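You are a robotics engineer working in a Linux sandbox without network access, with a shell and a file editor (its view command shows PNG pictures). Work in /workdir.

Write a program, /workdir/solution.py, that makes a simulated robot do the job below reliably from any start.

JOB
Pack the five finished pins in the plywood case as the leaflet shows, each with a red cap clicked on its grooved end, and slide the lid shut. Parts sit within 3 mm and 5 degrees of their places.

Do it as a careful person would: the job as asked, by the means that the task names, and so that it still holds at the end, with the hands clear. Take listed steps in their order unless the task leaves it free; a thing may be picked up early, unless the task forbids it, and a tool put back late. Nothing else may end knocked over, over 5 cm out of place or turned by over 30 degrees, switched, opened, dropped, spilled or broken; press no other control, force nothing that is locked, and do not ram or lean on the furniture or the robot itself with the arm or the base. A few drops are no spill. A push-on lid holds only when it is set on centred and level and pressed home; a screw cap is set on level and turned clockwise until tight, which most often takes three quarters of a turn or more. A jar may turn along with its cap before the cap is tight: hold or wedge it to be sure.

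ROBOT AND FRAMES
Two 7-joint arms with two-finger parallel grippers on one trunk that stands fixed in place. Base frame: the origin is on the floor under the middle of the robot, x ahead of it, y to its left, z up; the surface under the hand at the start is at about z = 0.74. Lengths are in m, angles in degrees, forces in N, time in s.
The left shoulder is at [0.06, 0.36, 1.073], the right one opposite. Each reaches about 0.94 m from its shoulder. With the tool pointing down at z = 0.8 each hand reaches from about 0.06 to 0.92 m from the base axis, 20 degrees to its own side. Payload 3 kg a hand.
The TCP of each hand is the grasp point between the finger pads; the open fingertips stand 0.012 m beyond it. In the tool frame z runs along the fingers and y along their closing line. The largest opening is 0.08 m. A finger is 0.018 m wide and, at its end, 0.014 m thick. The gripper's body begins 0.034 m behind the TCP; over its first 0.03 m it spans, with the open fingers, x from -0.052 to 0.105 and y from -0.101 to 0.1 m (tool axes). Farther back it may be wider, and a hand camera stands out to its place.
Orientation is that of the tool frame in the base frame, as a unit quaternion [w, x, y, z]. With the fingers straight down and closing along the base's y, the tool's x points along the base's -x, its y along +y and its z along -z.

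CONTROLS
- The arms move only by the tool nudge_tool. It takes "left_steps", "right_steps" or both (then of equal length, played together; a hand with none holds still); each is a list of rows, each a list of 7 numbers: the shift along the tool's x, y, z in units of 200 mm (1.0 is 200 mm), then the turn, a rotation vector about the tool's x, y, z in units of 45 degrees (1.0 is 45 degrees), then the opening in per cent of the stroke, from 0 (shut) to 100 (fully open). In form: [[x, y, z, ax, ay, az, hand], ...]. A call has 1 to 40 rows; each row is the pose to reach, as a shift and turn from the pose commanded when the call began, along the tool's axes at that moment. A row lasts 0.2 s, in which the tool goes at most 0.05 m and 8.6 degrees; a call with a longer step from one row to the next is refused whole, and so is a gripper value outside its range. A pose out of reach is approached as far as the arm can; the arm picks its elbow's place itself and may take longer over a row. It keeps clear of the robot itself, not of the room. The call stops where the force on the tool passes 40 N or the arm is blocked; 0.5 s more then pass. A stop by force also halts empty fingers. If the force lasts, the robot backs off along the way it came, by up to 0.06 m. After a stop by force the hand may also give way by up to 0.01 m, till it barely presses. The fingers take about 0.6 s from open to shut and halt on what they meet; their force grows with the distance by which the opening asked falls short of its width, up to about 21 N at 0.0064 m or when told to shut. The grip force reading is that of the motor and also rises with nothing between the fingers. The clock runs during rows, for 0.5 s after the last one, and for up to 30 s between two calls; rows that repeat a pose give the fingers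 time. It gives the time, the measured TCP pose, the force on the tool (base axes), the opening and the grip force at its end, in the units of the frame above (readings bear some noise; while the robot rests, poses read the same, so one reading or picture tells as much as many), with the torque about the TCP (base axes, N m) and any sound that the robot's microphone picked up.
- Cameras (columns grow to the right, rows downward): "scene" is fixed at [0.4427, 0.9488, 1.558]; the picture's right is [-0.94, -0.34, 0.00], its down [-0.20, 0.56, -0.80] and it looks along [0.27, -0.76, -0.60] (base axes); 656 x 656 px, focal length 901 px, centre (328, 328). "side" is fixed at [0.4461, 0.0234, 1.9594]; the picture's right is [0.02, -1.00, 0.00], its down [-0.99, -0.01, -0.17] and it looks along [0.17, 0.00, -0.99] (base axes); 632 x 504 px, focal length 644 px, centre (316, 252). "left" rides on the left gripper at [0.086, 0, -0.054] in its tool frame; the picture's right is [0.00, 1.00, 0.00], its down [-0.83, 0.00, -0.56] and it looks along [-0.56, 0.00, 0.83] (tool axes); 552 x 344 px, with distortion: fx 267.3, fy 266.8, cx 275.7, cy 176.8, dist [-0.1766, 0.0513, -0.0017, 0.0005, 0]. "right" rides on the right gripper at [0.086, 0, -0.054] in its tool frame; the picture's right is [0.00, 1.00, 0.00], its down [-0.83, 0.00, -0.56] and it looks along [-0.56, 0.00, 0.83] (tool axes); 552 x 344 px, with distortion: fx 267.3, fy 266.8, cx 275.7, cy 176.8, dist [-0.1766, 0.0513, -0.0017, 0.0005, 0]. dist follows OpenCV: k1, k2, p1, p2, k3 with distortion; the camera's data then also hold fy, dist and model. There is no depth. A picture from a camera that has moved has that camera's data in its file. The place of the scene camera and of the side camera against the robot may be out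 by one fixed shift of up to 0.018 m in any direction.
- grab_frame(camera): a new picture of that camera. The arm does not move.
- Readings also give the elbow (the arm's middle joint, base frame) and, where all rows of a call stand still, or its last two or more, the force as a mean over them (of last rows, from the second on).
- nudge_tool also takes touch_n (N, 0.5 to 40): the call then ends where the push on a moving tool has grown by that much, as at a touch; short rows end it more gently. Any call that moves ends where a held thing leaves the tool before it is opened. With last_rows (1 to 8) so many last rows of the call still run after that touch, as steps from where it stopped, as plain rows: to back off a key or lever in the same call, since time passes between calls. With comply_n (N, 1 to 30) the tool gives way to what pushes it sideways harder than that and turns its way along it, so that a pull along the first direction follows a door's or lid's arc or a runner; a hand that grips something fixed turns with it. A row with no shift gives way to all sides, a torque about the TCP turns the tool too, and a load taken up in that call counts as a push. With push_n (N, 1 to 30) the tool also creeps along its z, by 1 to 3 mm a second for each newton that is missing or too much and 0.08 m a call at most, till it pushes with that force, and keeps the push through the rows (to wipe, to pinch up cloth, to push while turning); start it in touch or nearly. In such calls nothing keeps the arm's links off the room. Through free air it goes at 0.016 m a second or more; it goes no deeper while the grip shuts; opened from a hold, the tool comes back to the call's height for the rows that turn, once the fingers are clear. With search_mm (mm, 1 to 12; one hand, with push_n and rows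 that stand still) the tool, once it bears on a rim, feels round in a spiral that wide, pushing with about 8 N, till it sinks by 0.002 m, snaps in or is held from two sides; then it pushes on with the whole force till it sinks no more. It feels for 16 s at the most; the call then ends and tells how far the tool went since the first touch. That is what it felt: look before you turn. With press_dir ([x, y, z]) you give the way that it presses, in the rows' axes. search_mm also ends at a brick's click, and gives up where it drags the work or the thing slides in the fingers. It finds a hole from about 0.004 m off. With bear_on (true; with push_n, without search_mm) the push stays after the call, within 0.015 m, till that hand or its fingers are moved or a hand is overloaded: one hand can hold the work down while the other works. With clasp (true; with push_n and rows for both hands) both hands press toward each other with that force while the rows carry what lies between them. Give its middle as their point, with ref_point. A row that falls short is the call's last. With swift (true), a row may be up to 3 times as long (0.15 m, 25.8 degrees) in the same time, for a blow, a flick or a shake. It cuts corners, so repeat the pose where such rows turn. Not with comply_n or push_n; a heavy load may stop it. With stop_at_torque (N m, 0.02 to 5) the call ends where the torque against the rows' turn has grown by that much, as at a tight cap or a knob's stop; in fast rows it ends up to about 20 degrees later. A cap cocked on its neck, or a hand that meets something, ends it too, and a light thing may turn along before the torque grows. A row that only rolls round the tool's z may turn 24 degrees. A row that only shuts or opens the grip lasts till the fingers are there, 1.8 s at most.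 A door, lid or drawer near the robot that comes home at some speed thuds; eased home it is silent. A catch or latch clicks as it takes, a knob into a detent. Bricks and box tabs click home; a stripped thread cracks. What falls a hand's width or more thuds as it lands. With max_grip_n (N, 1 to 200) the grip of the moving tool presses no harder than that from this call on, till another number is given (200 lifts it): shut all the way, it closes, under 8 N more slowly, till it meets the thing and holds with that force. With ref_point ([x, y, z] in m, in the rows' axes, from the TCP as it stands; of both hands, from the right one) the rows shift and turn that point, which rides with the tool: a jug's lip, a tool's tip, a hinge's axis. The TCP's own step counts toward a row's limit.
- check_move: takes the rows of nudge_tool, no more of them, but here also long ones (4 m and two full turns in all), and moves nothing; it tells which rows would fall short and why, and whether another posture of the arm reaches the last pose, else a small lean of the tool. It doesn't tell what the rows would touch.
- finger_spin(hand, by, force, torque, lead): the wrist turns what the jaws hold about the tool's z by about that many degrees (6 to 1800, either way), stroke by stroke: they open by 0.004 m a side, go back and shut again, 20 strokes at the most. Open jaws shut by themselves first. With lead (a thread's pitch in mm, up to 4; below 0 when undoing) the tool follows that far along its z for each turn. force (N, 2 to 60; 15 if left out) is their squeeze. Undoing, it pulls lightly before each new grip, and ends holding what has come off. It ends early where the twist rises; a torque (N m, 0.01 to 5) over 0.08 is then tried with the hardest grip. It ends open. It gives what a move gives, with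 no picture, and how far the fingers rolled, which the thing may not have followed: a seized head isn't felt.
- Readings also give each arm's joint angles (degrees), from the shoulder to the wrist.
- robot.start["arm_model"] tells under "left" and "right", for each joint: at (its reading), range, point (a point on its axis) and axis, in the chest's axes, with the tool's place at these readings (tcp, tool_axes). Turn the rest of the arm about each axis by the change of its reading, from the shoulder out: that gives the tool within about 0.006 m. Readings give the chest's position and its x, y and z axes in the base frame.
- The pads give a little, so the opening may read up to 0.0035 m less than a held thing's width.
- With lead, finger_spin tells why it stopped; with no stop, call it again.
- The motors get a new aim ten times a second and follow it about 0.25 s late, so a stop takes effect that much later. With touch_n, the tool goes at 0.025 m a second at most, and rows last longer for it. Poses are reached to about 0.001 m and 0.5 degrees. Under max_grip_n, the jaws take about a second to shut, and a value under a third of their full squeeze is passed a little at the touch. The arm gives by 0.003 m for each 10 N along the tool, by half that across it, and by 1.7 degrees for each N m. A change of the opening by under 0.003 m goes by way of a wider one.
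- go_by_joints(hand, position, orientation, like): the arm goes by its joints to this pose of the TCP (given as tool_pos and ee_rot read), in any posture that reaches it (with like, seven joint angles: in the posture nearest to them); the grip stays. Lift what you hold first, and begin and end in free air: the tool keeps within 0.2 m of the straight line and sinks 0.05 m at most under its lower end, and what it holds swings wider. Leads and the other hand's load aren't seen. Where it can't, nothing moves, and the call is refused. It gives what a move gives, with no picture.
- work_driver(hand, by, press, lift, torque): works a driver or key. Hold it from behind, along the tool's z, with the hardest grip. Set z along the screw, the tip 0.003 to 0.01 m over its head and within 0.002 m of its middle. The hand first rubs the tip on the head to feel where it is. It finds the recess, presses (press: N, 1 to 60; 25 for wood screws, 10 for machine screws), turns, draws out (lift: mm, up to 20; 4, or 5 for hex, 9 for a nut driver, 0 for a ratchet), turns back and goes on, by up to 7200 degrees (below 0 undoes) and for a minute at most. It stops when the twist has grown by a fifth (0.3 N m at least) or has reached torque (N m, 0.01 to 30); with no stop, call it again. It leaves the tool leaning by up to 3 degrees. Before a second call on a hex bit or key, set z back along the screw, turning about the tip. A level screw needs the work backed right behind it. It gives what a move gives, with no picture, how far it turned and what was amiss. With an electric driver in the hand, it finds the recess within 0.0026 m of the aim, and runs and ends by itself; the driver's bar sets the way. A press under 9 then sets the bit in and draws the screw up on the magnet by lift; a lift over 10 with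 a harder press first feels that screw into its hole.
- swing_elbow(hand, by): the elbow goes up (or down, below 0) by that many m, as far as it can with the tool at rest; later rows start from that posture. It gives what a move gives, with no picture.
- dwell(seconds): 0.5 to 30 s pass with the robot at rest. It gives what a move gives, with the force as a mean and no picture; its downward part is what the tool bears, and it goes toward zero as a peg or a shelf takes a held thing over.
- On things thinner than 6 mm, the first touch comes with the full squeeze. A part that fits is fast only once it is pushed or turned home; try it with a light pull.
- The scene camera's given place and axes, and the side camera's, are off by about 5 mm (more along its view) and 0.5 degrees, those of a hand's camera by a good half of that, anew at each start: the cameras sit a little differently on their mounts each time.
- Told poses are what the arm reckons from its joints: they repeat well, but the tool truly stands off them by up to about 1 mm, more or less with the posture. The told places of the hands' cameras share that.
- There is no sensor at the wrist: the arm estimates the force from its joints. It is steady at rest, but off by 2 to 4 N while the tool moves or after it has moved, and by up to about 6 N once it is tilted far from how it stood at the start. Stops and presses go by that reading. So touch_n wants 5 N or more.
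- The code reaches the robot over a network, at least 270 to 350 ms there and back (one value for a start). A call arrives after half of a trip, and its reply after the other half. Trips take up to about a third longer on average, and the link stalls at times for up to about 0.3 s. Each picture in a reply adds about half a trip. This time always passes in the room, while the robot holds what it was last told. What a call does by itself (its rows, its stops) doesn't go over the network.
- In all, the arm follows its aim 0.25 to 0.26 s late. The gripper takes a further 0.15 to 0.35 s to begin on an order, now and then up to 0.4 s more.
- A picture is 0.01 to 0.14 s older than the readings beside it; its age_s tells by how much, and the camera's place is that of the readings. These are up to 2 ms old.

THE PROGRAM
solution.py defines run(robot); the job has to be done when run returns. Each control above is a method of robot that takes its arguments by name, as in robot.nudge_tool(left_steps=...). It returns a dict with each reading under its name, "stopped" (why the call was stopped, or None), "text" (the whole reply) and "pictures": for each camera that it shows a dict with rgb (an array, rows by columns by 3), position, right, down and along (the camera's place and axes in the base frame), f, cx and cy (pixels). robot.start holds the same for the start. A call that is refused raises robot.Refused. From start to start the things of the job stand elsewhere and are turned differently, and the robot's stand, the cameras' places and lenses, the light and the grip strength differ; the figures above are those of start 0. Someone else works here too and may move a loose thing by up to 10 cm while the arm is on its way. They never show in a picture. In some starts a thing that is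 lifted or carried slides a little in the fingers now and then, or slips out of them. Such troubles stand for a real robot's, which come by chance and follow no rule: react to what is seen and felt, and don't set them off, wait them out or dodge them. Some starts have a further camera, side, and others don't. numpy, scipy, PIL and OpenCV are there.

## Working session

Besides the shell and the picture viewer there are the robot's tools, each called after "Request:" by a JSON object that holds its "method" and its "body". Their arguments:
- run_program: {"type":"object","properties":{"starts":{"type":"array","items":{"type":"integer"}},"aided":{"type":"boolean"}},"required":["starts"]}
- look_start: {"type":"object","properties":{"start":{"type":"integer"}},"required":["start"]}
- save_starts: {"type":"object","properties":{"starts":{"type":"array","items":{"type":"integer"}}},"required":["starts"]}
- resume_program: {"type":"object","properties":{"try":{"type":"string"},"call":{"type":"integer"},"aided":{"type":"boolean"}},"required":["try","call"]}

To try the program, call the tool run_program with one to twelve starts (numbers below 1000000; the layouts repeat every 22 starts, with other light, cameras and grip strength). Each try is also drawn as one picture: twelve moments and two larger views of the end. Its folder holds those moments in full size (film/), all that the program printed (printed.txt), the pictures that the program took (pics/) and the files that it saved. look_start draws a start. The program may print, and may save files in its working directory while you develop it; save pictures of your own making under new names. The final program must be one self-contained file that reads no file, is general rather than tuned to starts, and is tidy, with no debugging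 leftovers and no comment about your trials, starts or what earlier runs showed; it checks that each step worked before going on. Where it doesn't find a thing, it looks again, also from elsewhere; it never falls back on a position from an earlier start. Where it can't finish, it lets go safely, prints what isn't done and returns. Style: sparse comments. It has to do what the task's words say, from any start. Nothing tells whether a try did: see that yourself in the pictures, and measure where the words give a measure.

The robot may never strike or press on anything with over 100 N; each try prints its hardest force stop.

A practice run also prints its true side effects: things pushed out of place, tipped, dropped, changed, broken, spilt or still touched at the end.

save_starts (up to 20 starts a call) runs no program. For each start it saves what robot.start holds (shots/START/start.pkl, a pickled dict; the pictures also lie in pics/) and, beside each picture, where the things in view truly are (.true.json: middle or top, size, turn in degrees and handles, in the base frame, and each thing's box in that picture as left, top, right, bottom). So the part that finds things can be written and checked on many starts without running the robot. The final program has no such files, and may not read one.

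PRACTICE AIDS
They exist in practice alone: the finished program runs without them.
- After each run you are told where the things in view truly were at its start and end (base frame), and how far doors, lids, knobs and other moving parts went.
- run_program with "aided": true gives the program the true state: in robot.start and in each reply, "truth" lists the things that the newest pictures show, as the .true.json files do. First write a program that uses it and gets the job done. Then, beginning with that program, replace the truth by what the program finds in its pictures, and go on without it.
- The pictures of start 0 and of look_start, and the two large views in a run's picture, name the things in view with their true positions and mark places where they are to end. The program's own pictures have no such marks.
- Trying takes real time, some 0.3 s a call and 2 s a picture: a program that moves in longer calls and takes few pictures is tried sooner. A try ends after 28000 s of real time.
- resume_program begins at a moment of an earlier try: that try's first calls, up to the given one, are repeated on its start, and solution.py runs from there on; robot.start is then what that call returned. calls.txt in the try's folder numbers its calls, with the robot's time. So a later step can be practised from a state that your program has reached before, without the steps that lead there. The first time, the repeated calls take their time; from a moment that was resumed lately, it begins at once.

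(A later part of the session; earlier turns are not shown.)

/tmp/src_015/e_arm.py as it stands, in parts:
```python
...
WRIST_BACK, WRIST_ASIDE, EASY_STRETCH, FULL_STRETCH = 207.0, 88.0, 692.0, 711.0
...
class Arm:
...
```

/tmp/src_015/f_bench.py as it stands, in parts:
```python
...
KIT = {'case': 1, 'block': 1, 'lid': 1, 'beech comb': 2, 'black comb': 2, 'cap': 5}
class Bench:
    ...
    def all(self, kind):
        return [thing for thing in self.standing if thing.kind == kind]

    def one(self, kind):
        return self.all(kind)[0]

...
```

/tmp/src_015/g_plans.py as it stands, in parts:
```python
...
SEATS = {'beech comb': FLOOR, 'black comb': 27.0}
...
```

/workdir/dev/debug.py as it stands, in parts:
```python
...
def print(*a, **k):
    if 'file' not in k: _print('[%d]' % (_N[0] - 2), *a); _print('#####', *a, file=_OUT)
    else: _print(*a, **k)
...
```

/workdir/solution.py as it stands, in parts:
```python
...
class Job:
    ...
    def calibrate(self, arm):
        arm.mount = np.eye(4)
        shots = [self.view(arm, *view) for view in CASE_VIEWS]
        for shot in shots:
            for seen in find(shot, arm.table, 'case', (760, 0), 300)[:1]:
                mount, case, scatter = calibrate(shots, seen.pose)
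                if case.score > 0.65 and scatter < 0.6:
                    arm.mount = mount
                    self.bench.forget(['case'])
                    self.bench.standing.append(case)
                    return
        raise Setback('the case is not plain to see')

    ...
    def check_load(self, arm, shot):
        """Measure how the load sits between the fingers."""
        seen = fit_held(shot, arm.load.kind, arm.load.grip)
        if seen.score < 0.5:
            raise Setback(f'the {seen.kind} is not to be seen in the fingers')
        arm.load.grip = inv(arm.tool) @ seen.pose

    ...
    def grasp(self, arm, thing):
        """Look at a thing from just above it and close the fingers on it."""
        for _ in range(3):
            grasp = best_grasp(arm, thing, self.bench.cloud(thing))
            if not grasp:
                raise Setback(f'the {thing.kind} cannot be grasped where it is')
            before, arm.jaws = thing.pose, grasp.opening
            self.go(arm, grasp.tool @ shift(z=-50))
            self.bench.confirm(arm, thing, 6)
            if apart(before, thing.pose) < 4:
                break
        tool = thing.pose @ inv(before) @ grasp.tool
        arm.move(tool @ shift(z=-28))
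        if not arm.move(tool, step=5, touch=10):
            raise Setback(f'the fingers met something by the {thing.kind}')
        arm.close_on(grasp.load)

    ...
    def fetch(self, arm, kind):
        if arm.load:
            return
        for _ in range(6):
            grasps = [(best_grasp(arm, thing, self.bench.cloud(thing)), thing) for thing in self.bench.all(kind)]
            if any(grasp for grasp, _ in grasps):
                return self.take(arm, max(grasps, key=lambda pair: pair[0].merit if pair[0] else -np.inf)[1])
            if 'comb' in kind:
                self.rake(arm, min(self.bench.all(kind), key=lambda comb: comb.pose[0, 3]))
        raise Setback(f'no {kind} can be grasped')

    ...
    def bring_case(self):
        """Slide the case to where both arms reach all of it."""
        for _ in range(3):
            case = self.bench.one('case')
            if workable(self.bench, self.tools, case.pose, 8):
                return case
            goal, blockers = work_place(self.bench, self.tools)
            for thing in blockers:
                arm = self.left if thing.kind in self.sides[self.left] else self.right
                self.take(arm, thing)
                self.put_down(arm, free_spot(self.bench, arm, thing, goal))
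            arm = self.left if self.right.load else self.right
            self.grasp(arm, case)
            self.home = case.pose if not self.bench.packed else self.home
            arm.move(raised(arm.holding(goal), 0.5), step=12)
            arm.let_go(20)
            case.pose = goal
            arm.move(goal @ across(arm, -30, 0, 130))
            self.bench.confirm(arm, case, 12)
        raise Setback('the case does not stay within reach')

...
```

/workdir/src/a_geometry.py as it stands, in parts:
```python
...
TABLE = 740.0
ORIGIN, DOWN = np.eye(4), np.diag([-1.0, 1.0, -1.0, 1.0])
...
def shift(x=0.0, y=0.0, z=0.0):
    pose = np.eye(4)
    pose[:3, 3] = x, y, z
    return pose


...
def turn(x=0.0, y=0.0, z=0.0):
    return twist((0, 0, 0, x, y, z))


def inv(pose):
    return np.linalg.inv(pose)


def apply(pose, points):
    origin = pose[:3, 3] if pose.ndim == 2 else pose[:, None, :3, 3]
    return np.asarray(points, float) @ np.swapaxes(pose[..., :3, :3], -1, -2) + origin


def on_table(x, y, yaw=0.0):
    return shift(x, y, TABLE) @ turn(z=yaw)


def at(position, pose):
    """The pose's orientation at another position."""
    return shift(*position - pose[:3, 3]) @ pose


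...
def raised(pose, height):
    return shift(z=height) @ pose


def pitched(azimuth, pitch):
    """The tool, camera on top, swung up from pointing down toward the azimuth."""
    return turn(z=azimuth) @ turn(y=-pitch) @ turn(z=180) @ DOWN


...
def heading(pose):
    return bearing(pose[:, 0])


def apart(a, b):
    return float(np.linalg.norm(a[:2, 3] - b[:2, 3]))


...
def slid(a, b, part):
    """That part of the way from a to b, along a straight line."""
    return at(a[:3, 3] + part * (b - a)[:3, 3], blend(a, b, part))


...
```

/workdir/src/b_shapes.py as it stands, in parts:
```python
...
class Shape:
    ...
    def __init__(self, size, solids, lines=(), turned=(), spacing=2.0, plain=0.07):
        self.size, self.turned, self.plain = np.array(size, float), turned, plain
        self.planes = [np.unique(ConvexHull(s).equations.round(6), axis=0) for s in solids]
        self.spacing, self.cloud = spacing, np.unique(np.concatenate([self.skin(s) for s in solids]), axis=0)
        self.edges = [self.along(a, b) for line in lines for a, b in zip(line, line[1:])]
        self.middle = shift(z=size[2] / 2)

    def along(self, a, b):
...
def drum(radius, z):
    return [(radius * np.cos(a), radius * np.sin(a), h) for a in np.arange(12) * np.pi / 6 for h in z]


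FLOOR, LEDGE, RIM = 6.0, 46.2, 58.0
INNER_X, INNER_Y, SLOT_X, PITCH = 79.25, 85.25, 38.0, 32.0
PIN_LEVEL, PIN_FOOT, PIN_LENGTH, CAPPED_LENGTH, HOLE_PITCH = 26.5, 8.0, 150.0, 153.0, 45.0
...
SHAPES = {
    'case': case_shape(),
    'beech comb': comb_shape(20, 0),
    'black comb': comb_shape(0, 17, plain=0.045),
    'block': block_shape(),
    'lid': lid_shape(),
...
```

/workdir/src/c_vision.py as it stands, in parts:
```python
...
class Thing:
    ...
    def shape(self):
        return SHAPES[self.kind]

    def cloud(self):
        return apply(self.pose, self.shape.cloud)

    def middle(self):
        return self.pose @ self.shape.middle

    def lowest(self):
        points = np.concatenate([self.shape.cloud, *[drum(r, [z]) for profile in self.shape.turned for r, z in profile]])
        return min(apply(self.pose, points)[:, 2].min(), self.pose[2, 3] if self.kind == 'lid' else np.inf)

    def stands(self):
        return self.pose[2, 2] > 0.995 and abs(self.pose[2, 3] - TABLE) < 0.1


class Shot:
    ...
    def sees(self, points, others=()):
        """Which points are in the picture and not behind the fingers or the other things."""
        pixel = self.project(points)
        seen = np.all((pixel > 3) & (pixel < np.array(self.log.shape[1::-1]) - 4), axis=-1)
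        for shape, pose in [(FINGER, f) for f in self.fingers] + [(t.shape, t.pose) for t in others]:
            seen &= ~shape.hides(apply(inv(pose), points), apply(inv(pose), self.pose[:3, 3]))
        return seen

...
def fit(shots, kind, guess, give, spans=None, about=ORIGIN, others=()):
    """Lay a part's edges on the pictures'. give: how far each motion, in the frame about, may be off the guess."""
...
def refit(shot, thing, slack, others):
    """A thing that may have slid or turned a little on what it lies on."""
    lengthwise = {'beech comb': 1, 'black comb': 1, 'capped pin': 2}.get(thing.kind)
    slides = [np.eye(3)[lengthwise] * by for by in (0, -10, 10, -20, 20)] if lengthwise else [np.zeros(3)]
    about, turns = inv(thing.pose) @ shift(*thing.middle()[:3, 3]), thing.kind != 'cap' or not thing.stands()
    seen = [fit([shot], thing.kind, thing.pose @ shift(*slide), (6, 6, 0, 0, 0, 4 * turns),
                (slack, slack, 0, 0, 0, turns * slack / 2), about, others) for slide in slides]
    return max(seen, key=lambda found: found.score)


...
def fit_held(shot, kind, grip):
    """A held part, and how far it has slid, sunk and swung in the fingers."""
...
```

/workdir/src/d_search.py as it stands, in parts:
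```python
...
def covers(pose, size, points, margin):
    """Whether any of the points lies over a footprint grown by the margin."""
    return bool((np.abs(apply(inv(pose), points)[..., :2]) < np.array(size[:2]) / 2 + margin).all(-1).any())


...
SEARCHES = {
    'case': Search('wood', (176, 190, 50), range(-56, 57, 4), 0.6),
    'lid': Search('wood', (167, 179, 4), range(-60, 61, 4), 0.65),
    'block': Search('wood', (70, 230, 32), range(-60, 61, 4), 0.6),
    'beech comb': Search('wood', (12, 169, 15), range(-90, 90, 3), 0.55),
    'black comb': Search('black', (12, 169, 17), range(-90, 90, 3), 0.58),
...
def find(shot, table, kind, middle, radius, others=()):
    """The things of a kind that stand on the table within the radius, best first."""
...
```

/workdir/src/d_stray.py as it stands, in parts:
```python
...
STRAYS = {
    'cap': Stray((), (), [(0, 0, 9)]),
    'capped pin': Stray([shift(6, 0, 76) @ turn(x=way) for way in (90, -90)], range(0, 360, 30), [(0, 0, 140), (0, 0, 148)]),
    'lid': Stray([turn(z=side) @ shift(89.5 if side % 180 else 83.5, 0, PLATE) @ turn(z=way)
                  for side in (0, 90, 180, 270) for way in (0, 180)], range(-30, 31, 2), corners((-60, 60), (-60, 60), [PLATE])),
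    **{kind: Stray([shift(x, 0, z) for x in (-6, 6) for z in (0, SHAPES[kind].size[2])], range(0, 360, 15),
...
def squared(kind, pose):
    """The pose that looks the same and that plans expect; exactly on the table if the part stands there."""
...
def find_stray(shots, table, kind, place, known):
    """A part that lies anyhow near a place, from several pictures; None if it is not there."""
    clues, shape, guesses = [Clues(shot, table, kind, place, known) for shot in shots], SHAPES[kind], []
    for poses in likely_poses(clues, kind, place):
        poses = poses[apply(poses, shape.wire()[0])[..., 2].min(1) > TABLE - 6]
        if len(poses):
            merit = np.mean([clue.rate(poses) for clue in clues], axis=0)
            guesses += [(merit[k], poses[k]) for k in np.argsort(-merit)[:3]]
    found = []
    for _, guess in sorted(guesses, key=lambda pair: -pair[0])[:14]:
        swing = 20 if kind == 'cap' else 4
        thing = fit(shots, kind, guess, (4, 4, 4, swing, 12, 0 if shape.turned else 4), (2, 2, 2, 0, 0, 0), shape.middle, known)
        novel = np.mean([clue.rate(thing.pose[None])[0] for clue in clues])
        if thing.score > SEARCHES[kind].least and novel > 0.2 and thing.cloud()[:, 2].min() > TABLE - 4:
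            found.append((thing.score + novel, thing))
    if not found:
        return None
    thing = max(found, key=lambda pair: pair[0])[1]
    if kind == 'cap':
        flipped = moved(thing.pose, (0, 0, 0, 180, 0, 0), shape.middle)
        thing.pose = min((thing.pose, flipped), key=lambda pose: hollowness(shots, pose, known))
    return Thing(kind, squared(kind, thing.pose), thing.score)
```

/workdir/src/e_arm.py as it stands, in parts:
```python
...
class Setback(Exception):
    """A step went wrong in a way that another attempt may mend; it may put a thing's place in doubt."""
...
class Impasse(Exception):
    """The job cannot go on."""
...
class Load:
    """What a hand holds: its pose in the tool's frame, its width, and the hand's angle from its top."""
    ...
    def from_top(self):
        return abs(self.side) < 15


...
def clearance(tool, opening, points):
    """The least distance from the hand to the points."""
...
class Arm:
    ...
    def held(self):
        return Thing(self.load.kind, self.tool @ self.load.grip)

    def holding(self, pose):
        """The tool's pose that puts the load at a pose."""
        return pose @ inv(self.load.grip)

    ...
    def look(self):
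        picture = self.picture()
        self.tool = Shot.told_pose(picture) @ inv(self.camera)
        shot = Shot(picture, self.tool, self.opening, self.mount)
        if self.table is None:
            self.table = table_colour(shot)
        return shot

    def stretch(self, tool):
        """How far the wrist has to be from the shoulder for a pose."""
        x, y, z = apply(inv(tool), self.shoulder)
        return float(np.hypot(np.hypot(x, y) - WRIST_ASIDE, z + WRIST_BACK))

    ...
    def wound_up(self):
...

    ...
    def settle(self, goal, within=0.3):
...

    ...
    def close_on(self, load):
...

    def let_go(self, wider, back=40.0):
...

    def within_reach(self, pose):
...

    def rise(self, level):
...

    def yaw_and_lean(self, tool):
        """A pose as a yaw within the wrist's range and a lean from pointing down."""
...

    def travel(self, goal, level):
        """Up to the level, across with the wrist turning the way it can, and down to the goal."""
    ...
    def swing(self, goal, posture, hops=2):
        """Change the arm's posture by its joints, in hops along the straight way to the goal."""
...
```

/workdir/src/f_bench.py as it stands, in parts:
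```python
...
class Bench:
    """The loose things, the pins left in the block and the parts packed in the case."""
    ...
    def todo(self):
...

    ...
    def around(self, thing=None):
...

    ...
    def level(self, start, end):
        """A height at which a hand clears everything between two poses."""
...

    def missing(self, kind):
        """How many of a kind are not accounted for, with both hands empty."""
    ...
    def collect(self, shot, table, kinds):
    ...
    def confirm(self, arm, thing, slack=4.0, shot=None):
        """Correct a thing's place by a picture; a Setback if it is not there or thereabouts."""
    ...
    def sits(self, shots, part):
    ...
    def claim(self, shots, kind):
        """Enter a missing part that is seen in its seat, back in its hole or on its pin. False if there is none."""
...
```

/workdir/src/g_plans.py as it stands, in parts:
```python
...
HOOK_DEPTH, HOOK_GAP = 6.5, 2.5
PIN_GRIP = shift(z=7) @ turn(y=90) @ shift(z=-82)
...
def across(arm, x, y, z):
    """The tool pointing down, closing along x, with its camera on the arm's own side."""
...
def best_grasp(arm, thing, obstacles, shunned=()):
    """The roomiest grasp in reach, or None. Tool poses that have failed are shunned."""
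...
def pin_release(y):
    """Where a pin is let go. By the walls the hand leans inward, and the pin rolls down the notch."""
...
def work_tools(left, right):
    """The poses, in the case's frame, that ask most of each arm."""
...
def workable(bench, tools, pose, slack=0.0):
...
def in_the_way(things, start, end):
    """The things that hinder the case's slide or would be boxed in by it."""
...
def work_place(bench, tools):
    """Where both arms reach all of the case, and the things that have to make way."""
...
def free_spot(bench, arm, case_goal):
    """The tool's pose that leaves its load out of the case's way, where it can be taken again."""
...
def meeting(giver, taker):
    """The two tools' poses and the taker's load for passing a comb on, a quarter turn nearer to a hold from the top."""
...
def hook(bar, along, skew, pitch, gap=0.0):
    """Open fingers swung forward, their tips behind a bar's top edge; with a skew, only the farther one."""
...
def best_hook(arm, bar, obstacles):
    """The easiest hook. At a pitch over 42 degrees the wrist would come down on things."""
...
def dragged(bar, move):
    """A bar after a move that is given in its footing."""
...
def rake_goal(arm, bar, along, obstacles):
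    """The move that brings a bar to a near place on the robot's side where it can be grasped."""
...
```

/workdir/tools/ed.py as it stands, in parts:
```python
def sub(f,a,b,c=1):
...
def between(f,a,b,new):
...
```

```bash
cd /workdir && ./py - <<'EOF'
from ed import *
between('src/c_vision.py','    def lowest','    def stands','''    def lowest(self):
        return apply(self.pose, self.shape.hull)[:, 2].min()

''')
sub('src/b_shapes.py','''        self.middle = shift(z=size[2] / 2)
''','''        self.hull = np.concatenate([*solids, *[drum(radius, [z]) for profile in turned for radius, z in profile]])
        self.middle = shift(z=size[2] / 2)
''')
sub('src/d_stray.py','thing.cloud()[:, 2].min() > TABLE - 4','thing.lowest() > TABLE - 4')
sub('src/d_stray.py','''    found = []
    for _, guess in sorted(guesses, key=lambda pair: -pair[0])[:14]:
''','''    guesses, found = [guess for _, guess in sorted(guesses, key=lambda pair: -pair[0])[:14]], []
    if SEARCHES[kind].size:
        guesses += [thing.pose for shot in shots for thing in find(shot, table, kind, place, 200, known)[:1]]
    for guess in guesses:
''')
EOF
cat > src/h_job.py <<'EOF'
# ---------------------------------------------------------------- moving about and looking

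# Hand poses for looking: x, y toward the arm's own side, height, yaw toward that side.
CASE_VIEWS = [(660, 20, 290, 0), (740, 110, 230, 75), (790, 150, 230, 145)]
TABLE_VIEWS = [(800, 330, 260, 90), (545, 240, 280, 0), (660, 20, 290, 0), (760, 260, 290, 10), (600, 330, 260, 90),
               (700, 400, 300, 50), (700, 200, 260, 150)]
TABLE_PATCHES = [(x, y, TABLE + 30) for y in (100, -100, 300, -300, 480, -480) for x in (620, 840)]
SIDE_POSTURE, LAYING_POSTURE = (-35, 55, 40, 105, 135, 50, -25), (22, 60, 13, 70, -15, 51, -142)
REST_POSTURE, SWING_LEVEL = (0, -10, 0, 135, 0, 55, 0), TABLE + 290


class Scout:
    def __init__(self, robot):
        self.left, self.right, self.bench = Arm(robot, 'left'), Arm(robot, 'right'), Bench()
        self.sides = {self.left: ('block', 'black comb', 'cap', 'capped pin'), self.right: ('case', 'lid', 'beech comb')}
        self.leads = {kind: [] for kind in KIT}

    def other(self, arm):
        return self.left if arm is self.right else self.right

    def arm_for(self, kind):
        return self.left if kind in self.sides[self.left] else self.right

    def park(self, arm):
        goal = on_table(500, 480 * arm.sign) @ shift(z=310) @ DOWN
        if apart(arm.tool, goal) > 10:
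            arm.travel(goal, TABLE + 280)
        if arm.wound_up():
            arm.swing(goal, REST_POSTURE, 1)

    def upright(self, arm):
        if arm.tool[2, 2] > -0.5:
            arm.rise(SWING_LEVEL)
            arm.swing(at((690, 100, SWING_LEVEL), pitched(0, 0)), LAYING_POSTURE)

    def go(self, arm, goal, level=None):
        self.park(self.other(arm))
        if arm.wound_up():
            self.park(arm)
        arm.travel(goal, level or self.bench.level(arm.tool, goal))

    def look_from(self, arm, tool, level=None):
        if not arm.load:
            arm.jaws = 80.0
        self.go(arm, tool, level)
        return arm.look()

    def view(self, arm, x, y, height, yaw):
        return self.look_from(arm, on_table(x, arm.sign * y, -arm.sign * yaw) @ shift(z=height) @ DOWN, TABLE + 225)

    def calibrate(self, arm):
        shots = [self.view(arm, *view) for view in CASE_VIEWS]
        for shot in shots:
            for seen in find(shot, arm.table, 'case', (760, 0), 300)[:1]:
                mount, case, scatter = calibrate(shots, seen.pose)
                if case.score > 0.65 and scatter < 0.6:
                    arm.mount = mount
                    self.bench.loose = [thing for thing in self.bench.loose if thing.kind != 'case'] + [case]
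                    return
        raise Setback('the case is not plain to see')

    def survey(self, arm, kinds):
        for view in TABLE_VIEWS:
            if any(map(self.bench.missing, kinds)):
                self.bench.collect(self.view(arm, *view), arm.table, kinds)

    def doubt(self, thing):
        """Note that a thing has to be looked for anew; the case and the block are looked for at once."""
        bench = self.bench
        bench.loose = [other for other in bench.loose if other is not thing]
        if thing.kind in STRAYS:
            self.leads[thing.kind] = [(*thing.middle()[:2, 3], TABLE + 30)] + self.leads[thing.kind][:1]
            return
        try:
            for arm in (self.arm_for(thing.kind), self.other(self.arm_for(thing.kind))):
                self.survey(arm, [thing.kind])
        finally:
            bench.loose += [thing] * bench.missing(thing.kind)

    def look_round(self, place, height):
        """Three pictures of a place from different sides, from no lower than the height."""
        arm, shots = self.left if place[1] > -30 else self.right, []
        for yaw in (0, 75, 150):
            tools = [on_table(min(place[0], 850), place[1], -arm.sign * yaw) @ shift(-0.22 * h, 0, h) @ DOWN
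                     for h in range(height, 331, 15)]
            tool = next(tool for tool in map(arm.within_reach, tools) if clearance(tool, 80, self.bench.cloud()) > 40)
            shots.append(self.look_from(arm, tool, max(tool[2, 3], self.bench.level(arm.tool, tool))))
        for thing in self.bench.loose:
            if np.hypot(*thing.pose[:2, 3] - place[:2]) < 200:
                shot = max(shots, key=lambda shot: shot.sees(thing.cloud()).mean())
                seen = refit(shot, thing, 6, self.bench.around(thing))
                thing.pose = seen.pose if seen.score > SEARCHES[thing.kind].least + 0.1 else thing.pose
        return shots, arm.table

    def hunt(self, kind):
        """Look for a missing part where it was last, then all over the table: from afar first, then closely."""
        bench = self.bench
        for place in self.leads[kind] + TABLE_PATCHES:
            seen = find_stray(*self.look_round(place, 260), kind, place, bench.around())
            if seen or place in self.leads[kind]:
                place = (*seen.middle()[:2, 3], place[2]) if seen else place
                shots, table = self.look_round(place, 135)
                if bench.claim(shots, kind):
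                    return
                seen = find_stray(shots, table, kind, place, bench.around())
                if seen:
                    return bench.loose.append(seen)
        raise Impasse(f'a {kind} is nowhere to be seen')

    def account(self):
        """Find whatever is not accounted for."""
        for arm, kinds in self.sides.items():
            if arm.mount is ORIGIN:
                self.calibrate(arm)
                self.survey(arm, kinds)
        if self.bench.missing('block'):
            self.survey(self.right, ['block'])
            self.survey(self.left, ['block'])
        if self.bench.missing('block'):
            raise Impasse('the block with the pins is nowhere to be seen')
        for kind in STRAYS:
            while self.bench.missing(kind) > 0:
                self.hunt(kind)


# ---------------------------------------------------------------- taking and putting down

class Handler(Scout):
    def __init__(self, robot):
        super().__init__(robot)
        self.tools, self.home, self.shunned = work_tools(self.left, self.right), None, []

    def choose_grasp(self, things):
        arm = self.arm_for(things[0].kind)
        grasps = [best_grasp(hand, thing, self.bench.cloud(thing), self.shunned)
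                  for thing in things for hand in ([arm] if thing.stands() and thing.pose[1, 3] * arm.sign > 0 else self.sides)]
        return max(filter(None, grasps), key=lambda grasp: grasp.merit + 8 * (grasp.arm is arm), default=None)

    def grasp(self, arm, thing):
        """Look at a thing from just above it and close the fingers on it."""
        for _ in range(4):
            grasp = best_grasp(arm, thing, self.bench.cloud(thing), self.shunned)
            if not grasp:
                raise Setback(f'the {thing.kind} cannot be grasped where it is')
            before, arm.jaws = thing.pose, grasp.hold.opening
            self.go(arm, thing.pose @ grasp.hold.tool @ shift(z=-50))
            self.bench.confirm(arm, thing, 6)
            if apart(before, thing.pose) < 4:
                break
        else:
            raise Setback(f'the {thing.kind} does not stay where it is', thing)
        tool = thing.pose @ grasp.hold.tool
        try:
            arm.move(tool @ shift(z=-28))
            if not arm.move(tool, step=5, touch=10):
                raise Setback(f'the fingers met something by the {thing.kind}')
            arm.close_on(copy(grasp.hold.load))
        except Setback as setback:
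            self.shunned.append(tool)
            raise Setback(str(setback), thing) from None

    def take(self, arm, thing):
        self.grasp(arm, thing)
        self.bench.loose.remove(thing)
        self.lift(arm)

    def lift(self, arm):
        if arm.load.kind == 'lid':
            case = self.bench.one('case').pose
            x, y, z = (inv(case) @ arm.held().pose)[:3, 3]
            if -163 < x < 0 and abs(y) < 8 and abs(z - LEDGE) < 4:
                arm.move(case @ shift(x=-166 - x) @ inv(case) @ arm.tool, step=5, touch=20)
        arm.move(arm.within_reach(raised(arm.tool, 40)), step=20)

    def check_load(self, arm, shot):
        """Measure how the load sits between the fingers."""
        seen, slips = fit_held(shot, arm.load.kind, arm.load.grip)
        if seen.score < 0.48:
            raise Setback(f'the {seen.kind} is not plain to see in the fingers')
        arm.load.grip = inv(arm.tool) @ seen.pose
        if np.any(slips > (13, 4.5, 8)):
            raise Setback(f'the {seen.kind} has shifted in the fingers')

    def put_down(self, arm, case_goal=None):
        tool = free_spot(self.bench, arm, self.bench.one('case').pose if case_goal is None else case_goal)
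        self.go(arm, raised(tool, 20))
        arm.move(raised(tool, -0.5), step=4, touch=8)
        part = Thing(arm.load.kind, squared(arm.load.kind, tool @ arm.load.grip))
        arm.let_go(10)
        self.bench.loose.append(part)
        if part.kind == 'cap' and not part.stands():
            self.doubt(part)

    def hand_over(self, giver):
        """Pass a comb that is held from its side or from below to the other hand."""
        taker, kind = self.other(giver), giver.load.kind
        giving, taking, load = meeting(giver, taker)
        self.go(giver, giving, giving[2, 3] + 40)
        taker.jaws = load.width + 24
        taker.travel(taking @ shift(z=-55), TABLE + 280)
        seen = fit([taker.look()], kind, giver.held().pose, (2, 4, 2, 3, 1, 3), (3, 8, 3, 0, 0, 0), SHAPES[kind].middle)
        if seen.score > SEARCHES[kind].least:
            taking = seen.pose @ inv(giver.held().pose) @ taking
        taker.move(taking @ shift(z=-28))
        if not taker.move(taking, step=5, touch=10):
            raise Setback(f'the fingers met something by the {kind}')
        taker.close_on(load)
        giver.let_go(24, 60)
        self.park(giver)
        return taker

    def rake(self, bar):
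        """Draw a bar that is out of reach nearer with the tips of the open fingers."""
        arm, bench = self.left if bar.middle()[1, 3] > 0 else self.right, self.bench
        self.look_from(arm, shift(-45, 0, 65) @ hook(bar, *best_hook(arm, bar, bench.cloud())))
        bench.confirm(arm, bar, 6)
        along, skew, pitch = best_hook(arm, bar, bench.cloud())
        start = hook(bar, along, skew, pitch, HOOK_GAP)
        arm.move(shift(-20, 0, 50) @ start, raised(start, 22))
        if not arm.move(start, step=5, touch=8):
            raise Setback(f'the fingers met something behind the {bar.kind}', bar)
        if skew:
            arm.move(hook(bar, along, skew, pitch, -32), step=4, touch=20)
            share = 32 / (1 + (along / 45) ** 2)
            move = shift(x=-share) @ turn(z=np.degrees(share * along / 45 ** 2))
        else:
            move = rake_goal(arm, bar, along, bench.cloud(bar))
            way = [hook(dragged(bar, slid(ORIGIN, move, t)), along, 0, pitch + t * (30 - pitch)) for t in (0, 0.3, 0.6, 1)]
            arm.move(*way, step=5, touch=20)
        bar.pose = dragged(bar, move).pose
        arm.move(shift(2, 0, 3) @ arm.tool, raised(arm.tool, 50), shift(-45, 0, 70) @ arm.tool, step=20)
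        bench.confirm(arm, bar, 8)

    def fetch(self, kind):
        """Get a part into a hand as it has to be held for packing; returns that arm. What has fallen comes first."""
        for _ in range(10):
            self.account()
            things = [thing for thing in self.bench.all(kind) if not thing.stands()] or self.bench.all(kind)
            if not things:
                raise Setback(f'there is no loose {kind}')
            grasp, nearest = self.choose_grasp(things), min(things, key=lambda thing: thing.middle()[0, 3])
            if not grasp:
                if kind in ('cap', 'lid') or nearest.lowest() > TABLE + 3:
                    raise Setback(f'the {kind} cannot be grasped where it is', nearest)
                self.rake(nearest)
                continue
            arm = grasp.arm
            self.take(arm, grasp.thing)
            while kind in SEATS and not arm.load.from_top() and arm.load.grip[0, 3] < -PITCH:
                arm = self.hand_over(arm)
            if arm.load.from_top() and (kind != 'cap' or arm is self.left):
                return arm
            self.put_down(arm)
        raise Setback(f'no {kind} can be grasped')

    def bring_case(self):
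        """Slide the case to where both arms reach all of it."""
        arm, case = self.right, self.bench.one('case')
        for _ in range(4):
            if workable(self.bench, self.tools, case.pose, 8):
                return case
            goal, blockers = work_place(self.bench, self.tools)
            for thing in blockers:
                grasp = self.choose_grasp([thing])
                if not grasp:
                    raise Setback(f"the {thing.kind} cannot be taken out of the case's way", thing)
                self.take(grasp.arm, thing)
                self.put_down(grasp.arm, goal)
            before = case.pose
            self.grasp(arm, case)
            if apart(before, case.pose) < 10 or not in_the_way([t for t in self.bench.loose if t is not case], case.pose, goal):
                self.home = case.pose if self.home is None else self.home
                arm.move(raised(arm.holding(goal), 0.5), step=12)
                case.pose = goal
            arm.let_go(20)
            arm.move(case.pose @ across(arm, -30, 0, 130))
            self.bench.confirm(arm, case, 12)
        raise Setback('the case does not stay within reach')

    def hover(self, arm, thing, over):
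        """Hold the load over a thing and measure both. over gives the tool's pose from the thing's."""
        for _ in range(3):
            before = thing.pose
            self.go(arm, over(thing.pose))
            shot = arm.look()
            self.check_load(arm, shot)
            self.bench.confirm(arm, thing, 4, shot)
            if thing.kind == 'case' and not workable(self.bench, self.tools, thing.pose, 14):
                raise Setback('the case is out of reach')
            if apart(before, thing.pose) < 6:
                return shot
        raise Setback(f'the {thing.kind} does not stay where it is', thing)

    def draw_back(self):
        """Bring the hands clear. They keep a part that they hold."""
        for arm in sorted(self.sides, key=lambda arm: bool(arm.load)):
            fixed = arm.load and (arm.load.kind == 'case' or self.other(arm).load)
            if fixed or not arm.load:
                arm.let_go(10 if arm.jaws == 0 else 0, 30)
            else:
                self.lift(arm)
            arm.rise(TABLE + 200)
            self.upright(arm)

    def empty_hands(self):
        for arm in self.sides:
            if arm.load:
                self.put_down(arm)


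EOF
cat > src/i_job.py <<'EOF'
# ---------------------------------------------------------------- the leaflet's steps

class Job(Handler):
    def check_packed(self, arm, part):
        """Look whether a part that was let go sits in its place, and the pins still in theirs."""
        bench, case = self.bench, self.bench.one('case')
        bench.packed.append(part)
        try:
            shot = arm.look()
            bench.confirm(arm, case, 6, shot)
            astray = [p for p in bench.packed if (p is part or p.kind == 'capped pin' != part.kind != 'lid') and not bench.sits([shot], p)]
        except Setback:
            bench.packed.remove(part)
            self.doubt(Thing(part.kind, case.pose @ part.pose))
            raise
        for part in astray:
            bench.packed.remove(part)
            self.doubt(Thing(part.kind, case.pose @ part.pose))
        if astray:
            raise Setback(f'a {part.kind} is not in its place')

    def pack_comb(self, part):
        case, kind = self.bring_case(), part.kind
        arm, (slot, _, seat) = self.fetch(kind), part.pose[:3, 3]
        self.hover(arm, case, lambda pose: arm.holding(pose @ shift(slot, 0, RIM + 25)))

        def by_end(gap, height, tilt):
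            end = shift(slot, arm.sign * (INNER_Y - gap), height) @ turn(x=-arm.sign * tilt)
            return arm.holding(case.pose @ end @ shift(y=-arm.sign * 84.5))

        # One end goes in first and keeps nudging its wall, so that the other clears rim and ledge.
        # A beech comb is then turned level; a black one levels itself, turning between the pads.
        low = 42.0 if kind == 'beech comb' else 29.0
        tilt = np.degrees(np.arcsin((RIM + 7 - low) / 169))
        overhang, lever = 16 * np.sin(np.radians(tilt)), 84.5 + arm.load.grip[0, 3]
        if kind == 'beech comb':
            way = [by_end(overhang + 1.5, low, tilt),
                   *[by_end(overhang * (1 - t) - 2 - t, low - t, tilt * (1 - t)) for t in np.linspace(0, 1, 4)],
                   by_end(-2.4, low - 2, 0), by_end(-2.4, seat - 3, 0)]
        else:
            way = [by_end(overhang + 1.5, low + 2, tilt), by_end(overhang - 1.5, low, tilt),
                   by_end(overhang - 2.5, seat - 2.5 - lever * np.sin(np.radians(tilt)), tilt)]
        arm.move(by_end(overhang + 2.5, RIM + 6, tilt), step=15)
        arm.move(by_end(overhang + 2.5, 42, tilt), *way, step=3, touch=16)
        pads = (0, 0, 6)
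        if apply(arm.tool, pads)[2] > TABLE + seat + apply(inv(arm.load.grip), pads)[2] + 2.5:
            raise Setback(f'the {kind} does not go down in its slot')
        arm.let_go(8, 60)
        arm.move(raised(arm.tool, 40), case.pose @ shift(slot - 20, 0, 135) @ DOWN)
        self.check_packed(arm, part)

    def cap_pin(self):
        arm, bench = self.fetch('cap'), self.bench
        block = bench.one('block')

        def over(pin, height):
            facing = turn(z=heading(block.pose) - 15 - arm.yaw_and_lean(arm.holding(ORIGIN))[0])
            return arm.holding(at(apply(pin, (0, 0, PIN_LENGTH + height)), facing))

        shot = self.hover(arm, block, lambda _: over(bench.hole(bench.drawn), 24))
        pin = fit([shot], 'pin', bench.hole(bench.drawn), (1, 1, 0, 1.5, 1.5, 0), (0, 0, 0, 2, 2, 0), others=[block, arm.held()])
        if pin.score < 0.55:
            raise Setback('the next pin is not plain to see', block)
        arm.move(over(pin.pose, 5), step=10)
        arm.settle(over(pin.pose, 5))
        arm.move(over(pin.pose, -18), step=5, touch=12)
        if 'snap' not in arm.heard:
            raise Setback('the cap did not click')
        bench.capped = True
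        arm.let_go(10)

    def side_pose(self, pin):
        obstacles = np.concatenate([t.cloud() for t in self.bench.around() if apart(t.pose, pin) > 3 or t.kind == 'block'])
        tools = [at(pin[:3, 3], turn(z=azimuth + 180)) @ inv(PIN_GRIP) for azimuth in (-50, -60, -40, -70, -30)]
        return max(tools, key=lambda tool: min(4, *[clearance(tool @ shift(z=-back), 36, obstacles) for back in (0, 45)]))

    def draw_pin(self):
        """Take the capped pin out of the block from the side and turn it level."""
        arm, bench = self.left, self.bench
        block, hole = bench.one('block'), bench.hole(bench.drawn)
        ready = self.side_pose(hole) @ shift(z=-45)
        self.park(self.right)
        arm.jaws = 36.0
        arm.rise(SWING_LEVEL)
        arm.swing(raised(ready, SWING_LEVEL - ready[2, 3]), SIDE_POSTURE)
        arm.move(ready)
        pin = fit([arm.look()], 'capped pin', hole, (3, 3, 0.5, 1.5, 1.5, 0), (3, 3, 0, 0, 0, 0), others=[block])
        if pin.score < 0.6:
            raise Setback('the capped pin is not where it was', block)
        tool = shift(*apply(pin.pose, (0, 0, 82)) - apply(hole, (0, 0, 82))) @ ready @ shift(z=45)
        arm.move(tool @ shift(z=-25))
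        if not arm.move(tool, step=5, touch=10):
            raise Setback('the fingers met something by the pin', block)
        arm.close_on(Load('capped pin', PIN_GRIP, 12.0))
        bench.drawn, bench.capped = bench.drawn + 1, False
        arm.move(raised(arm.tool, 35), step=10)
        self.upright(arm)
        return arm

    def pack_pin(self, part):
        loose = self.bench.all(part.kind)
        if not loose and not self.bench.capped:
            self.cap_pin()
        case = self.bring_case()
        arm, release = self.fetch(part.kind) if loose else self.draw_pin(), pin_release(part.pose[1, 3])
        self.hover(arm, case, lambda pose: arm.holding(pose @ raised(release, 65)))
        tool = arm.holding(case.pose @ release)
        arm.move(raised(tool, 38), step=15)
        arm.settle(raised(tool, 38), 0.5)
        if not arm.move(tool, step=5, touch=8):
            raise Setback('the hand met something on the way into the case')
        arm.let_go(3.7, 65)
        self.check_packed(arm, part)

    def shut_lid(self, part):
        case, bench = self.bring_case(), self.bench
        arm = self.fetch('lid')

        def by_nose(x, height, dip=0.0):
            return arm.holding(case.pose @ shift(x, 0, LEDGE + height) @ turn(y=dip) @ shift(x=-83.5))

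        self.hover(arm, case, lambda _: by_nose(150, 60))
        arm.move(by_nose(-83, 40), by_nose(-83, 10, 2))
        arm.move(by_nose(-83, -1, 2), step=4)
        arm.move(by_nose(-68, -0.5, 2), by_nose(-55, 0.5), by_nose(INNER_X + 2, 0.5), step=5, touch=20)
        for _ in range(3):
            shot = arm.look()
            bench.confirm(arm, case, 6, shot)
            if bench.sits([shot], part):
                break
            arm.move(by_nose(INNER_X + 4, 0.5), step=5, touch=25)
        else:
            raise Setback('the lid does not shut')
        self.push_home(arm, case)
        arm.let_go(16, 70)
        self.check_packed(arm, part)

    def push_home(self, arm, case):
        """Push the case back to where it stood, by the handle of its shut lid."""
        if self.home is None or (inv(case.pose) @ self.home)[0, 3] < 5:
            return
        others = [thing for thing in self.bench.loose if thing is not case]
        for pose in (slid(case.pose, self.home, part) for part in np.linspace(1, 0.1, 19)):
            tool = pose @ inv(case.pose) @ arm.tool
            if arm.stretch(tool) < EASY_STRETCH and not in_the_way(others, case.pose, pose, 2):
                arm.move(tool, step=8)
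                case.pose = pose
                return

    def pack_next(self):
        part = self.bench.todo()[0]
        {'capped pin': self.pack_pin, 'lid': self.shut_lid}.get(part.kind, self.pack_comb)(part)

    def work(self):
        """Pack part after part; after a setback draw back, empty the hands and see where things are."""
        setbacks, doubted, unsettled = Counter(), [], False
        while self.bench.todo():
            try:
                if unsettled:
                    self.draw_back()
                    while doubted:
                        self.doubt(doubted.pop())
                    self.empty_hands()
                self.account()
                unsettled = False
                if self.bench.todo():
                    self.pack_next()
            except Setback as setback:
                print(f'Setback: {setback}.')
                unsettled = True
                doubted += filter(None, [setback.doubted])
                setbacks[len(self.bench.packed)] += 1
                if max(setbacks.values()) > 8 or sum(setbacks.values()) > 24:
                    raise Impasse('there were too many setbacks') from None

    def finish(self):
        for step in (self.draw_back, self.empty_hands, self.draw_back):
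            with suppress(Setback):
                step()


def run(robot):
    job = Job(robot)
    try:
        job.work()
    except Impasse as reason:
        left = Counter(part.kind for part in job.bench.todo())
        print(f'Not done, as {reason}. Still to go in: ' + ', '.join(f'{count} x {kind}' for kind, count in left.items()) + '.')
    job.finish()
EOF
./py - <<'EOF'
from ed import *
between('src/g_plans.py','def in_the_way','def work_place','''def in_the_way(things, start, end, margin=6):
    """The things that hinder the case's slide or would be boxed in by it."""
    size, way = SHAPES['case'].size, [slid(start, end, part) for part in (0.2, 0.4, 0.6, 0.8)]
    return [thing for thing in things if any(covers(pose, size, thing.cloud(), margin) for pose in way)
            or covers(end, size, thing.cloud(), 42 if thing.kind == 'cap' else margin + 4)]


''')
EOF
```

```text
(no output)
```

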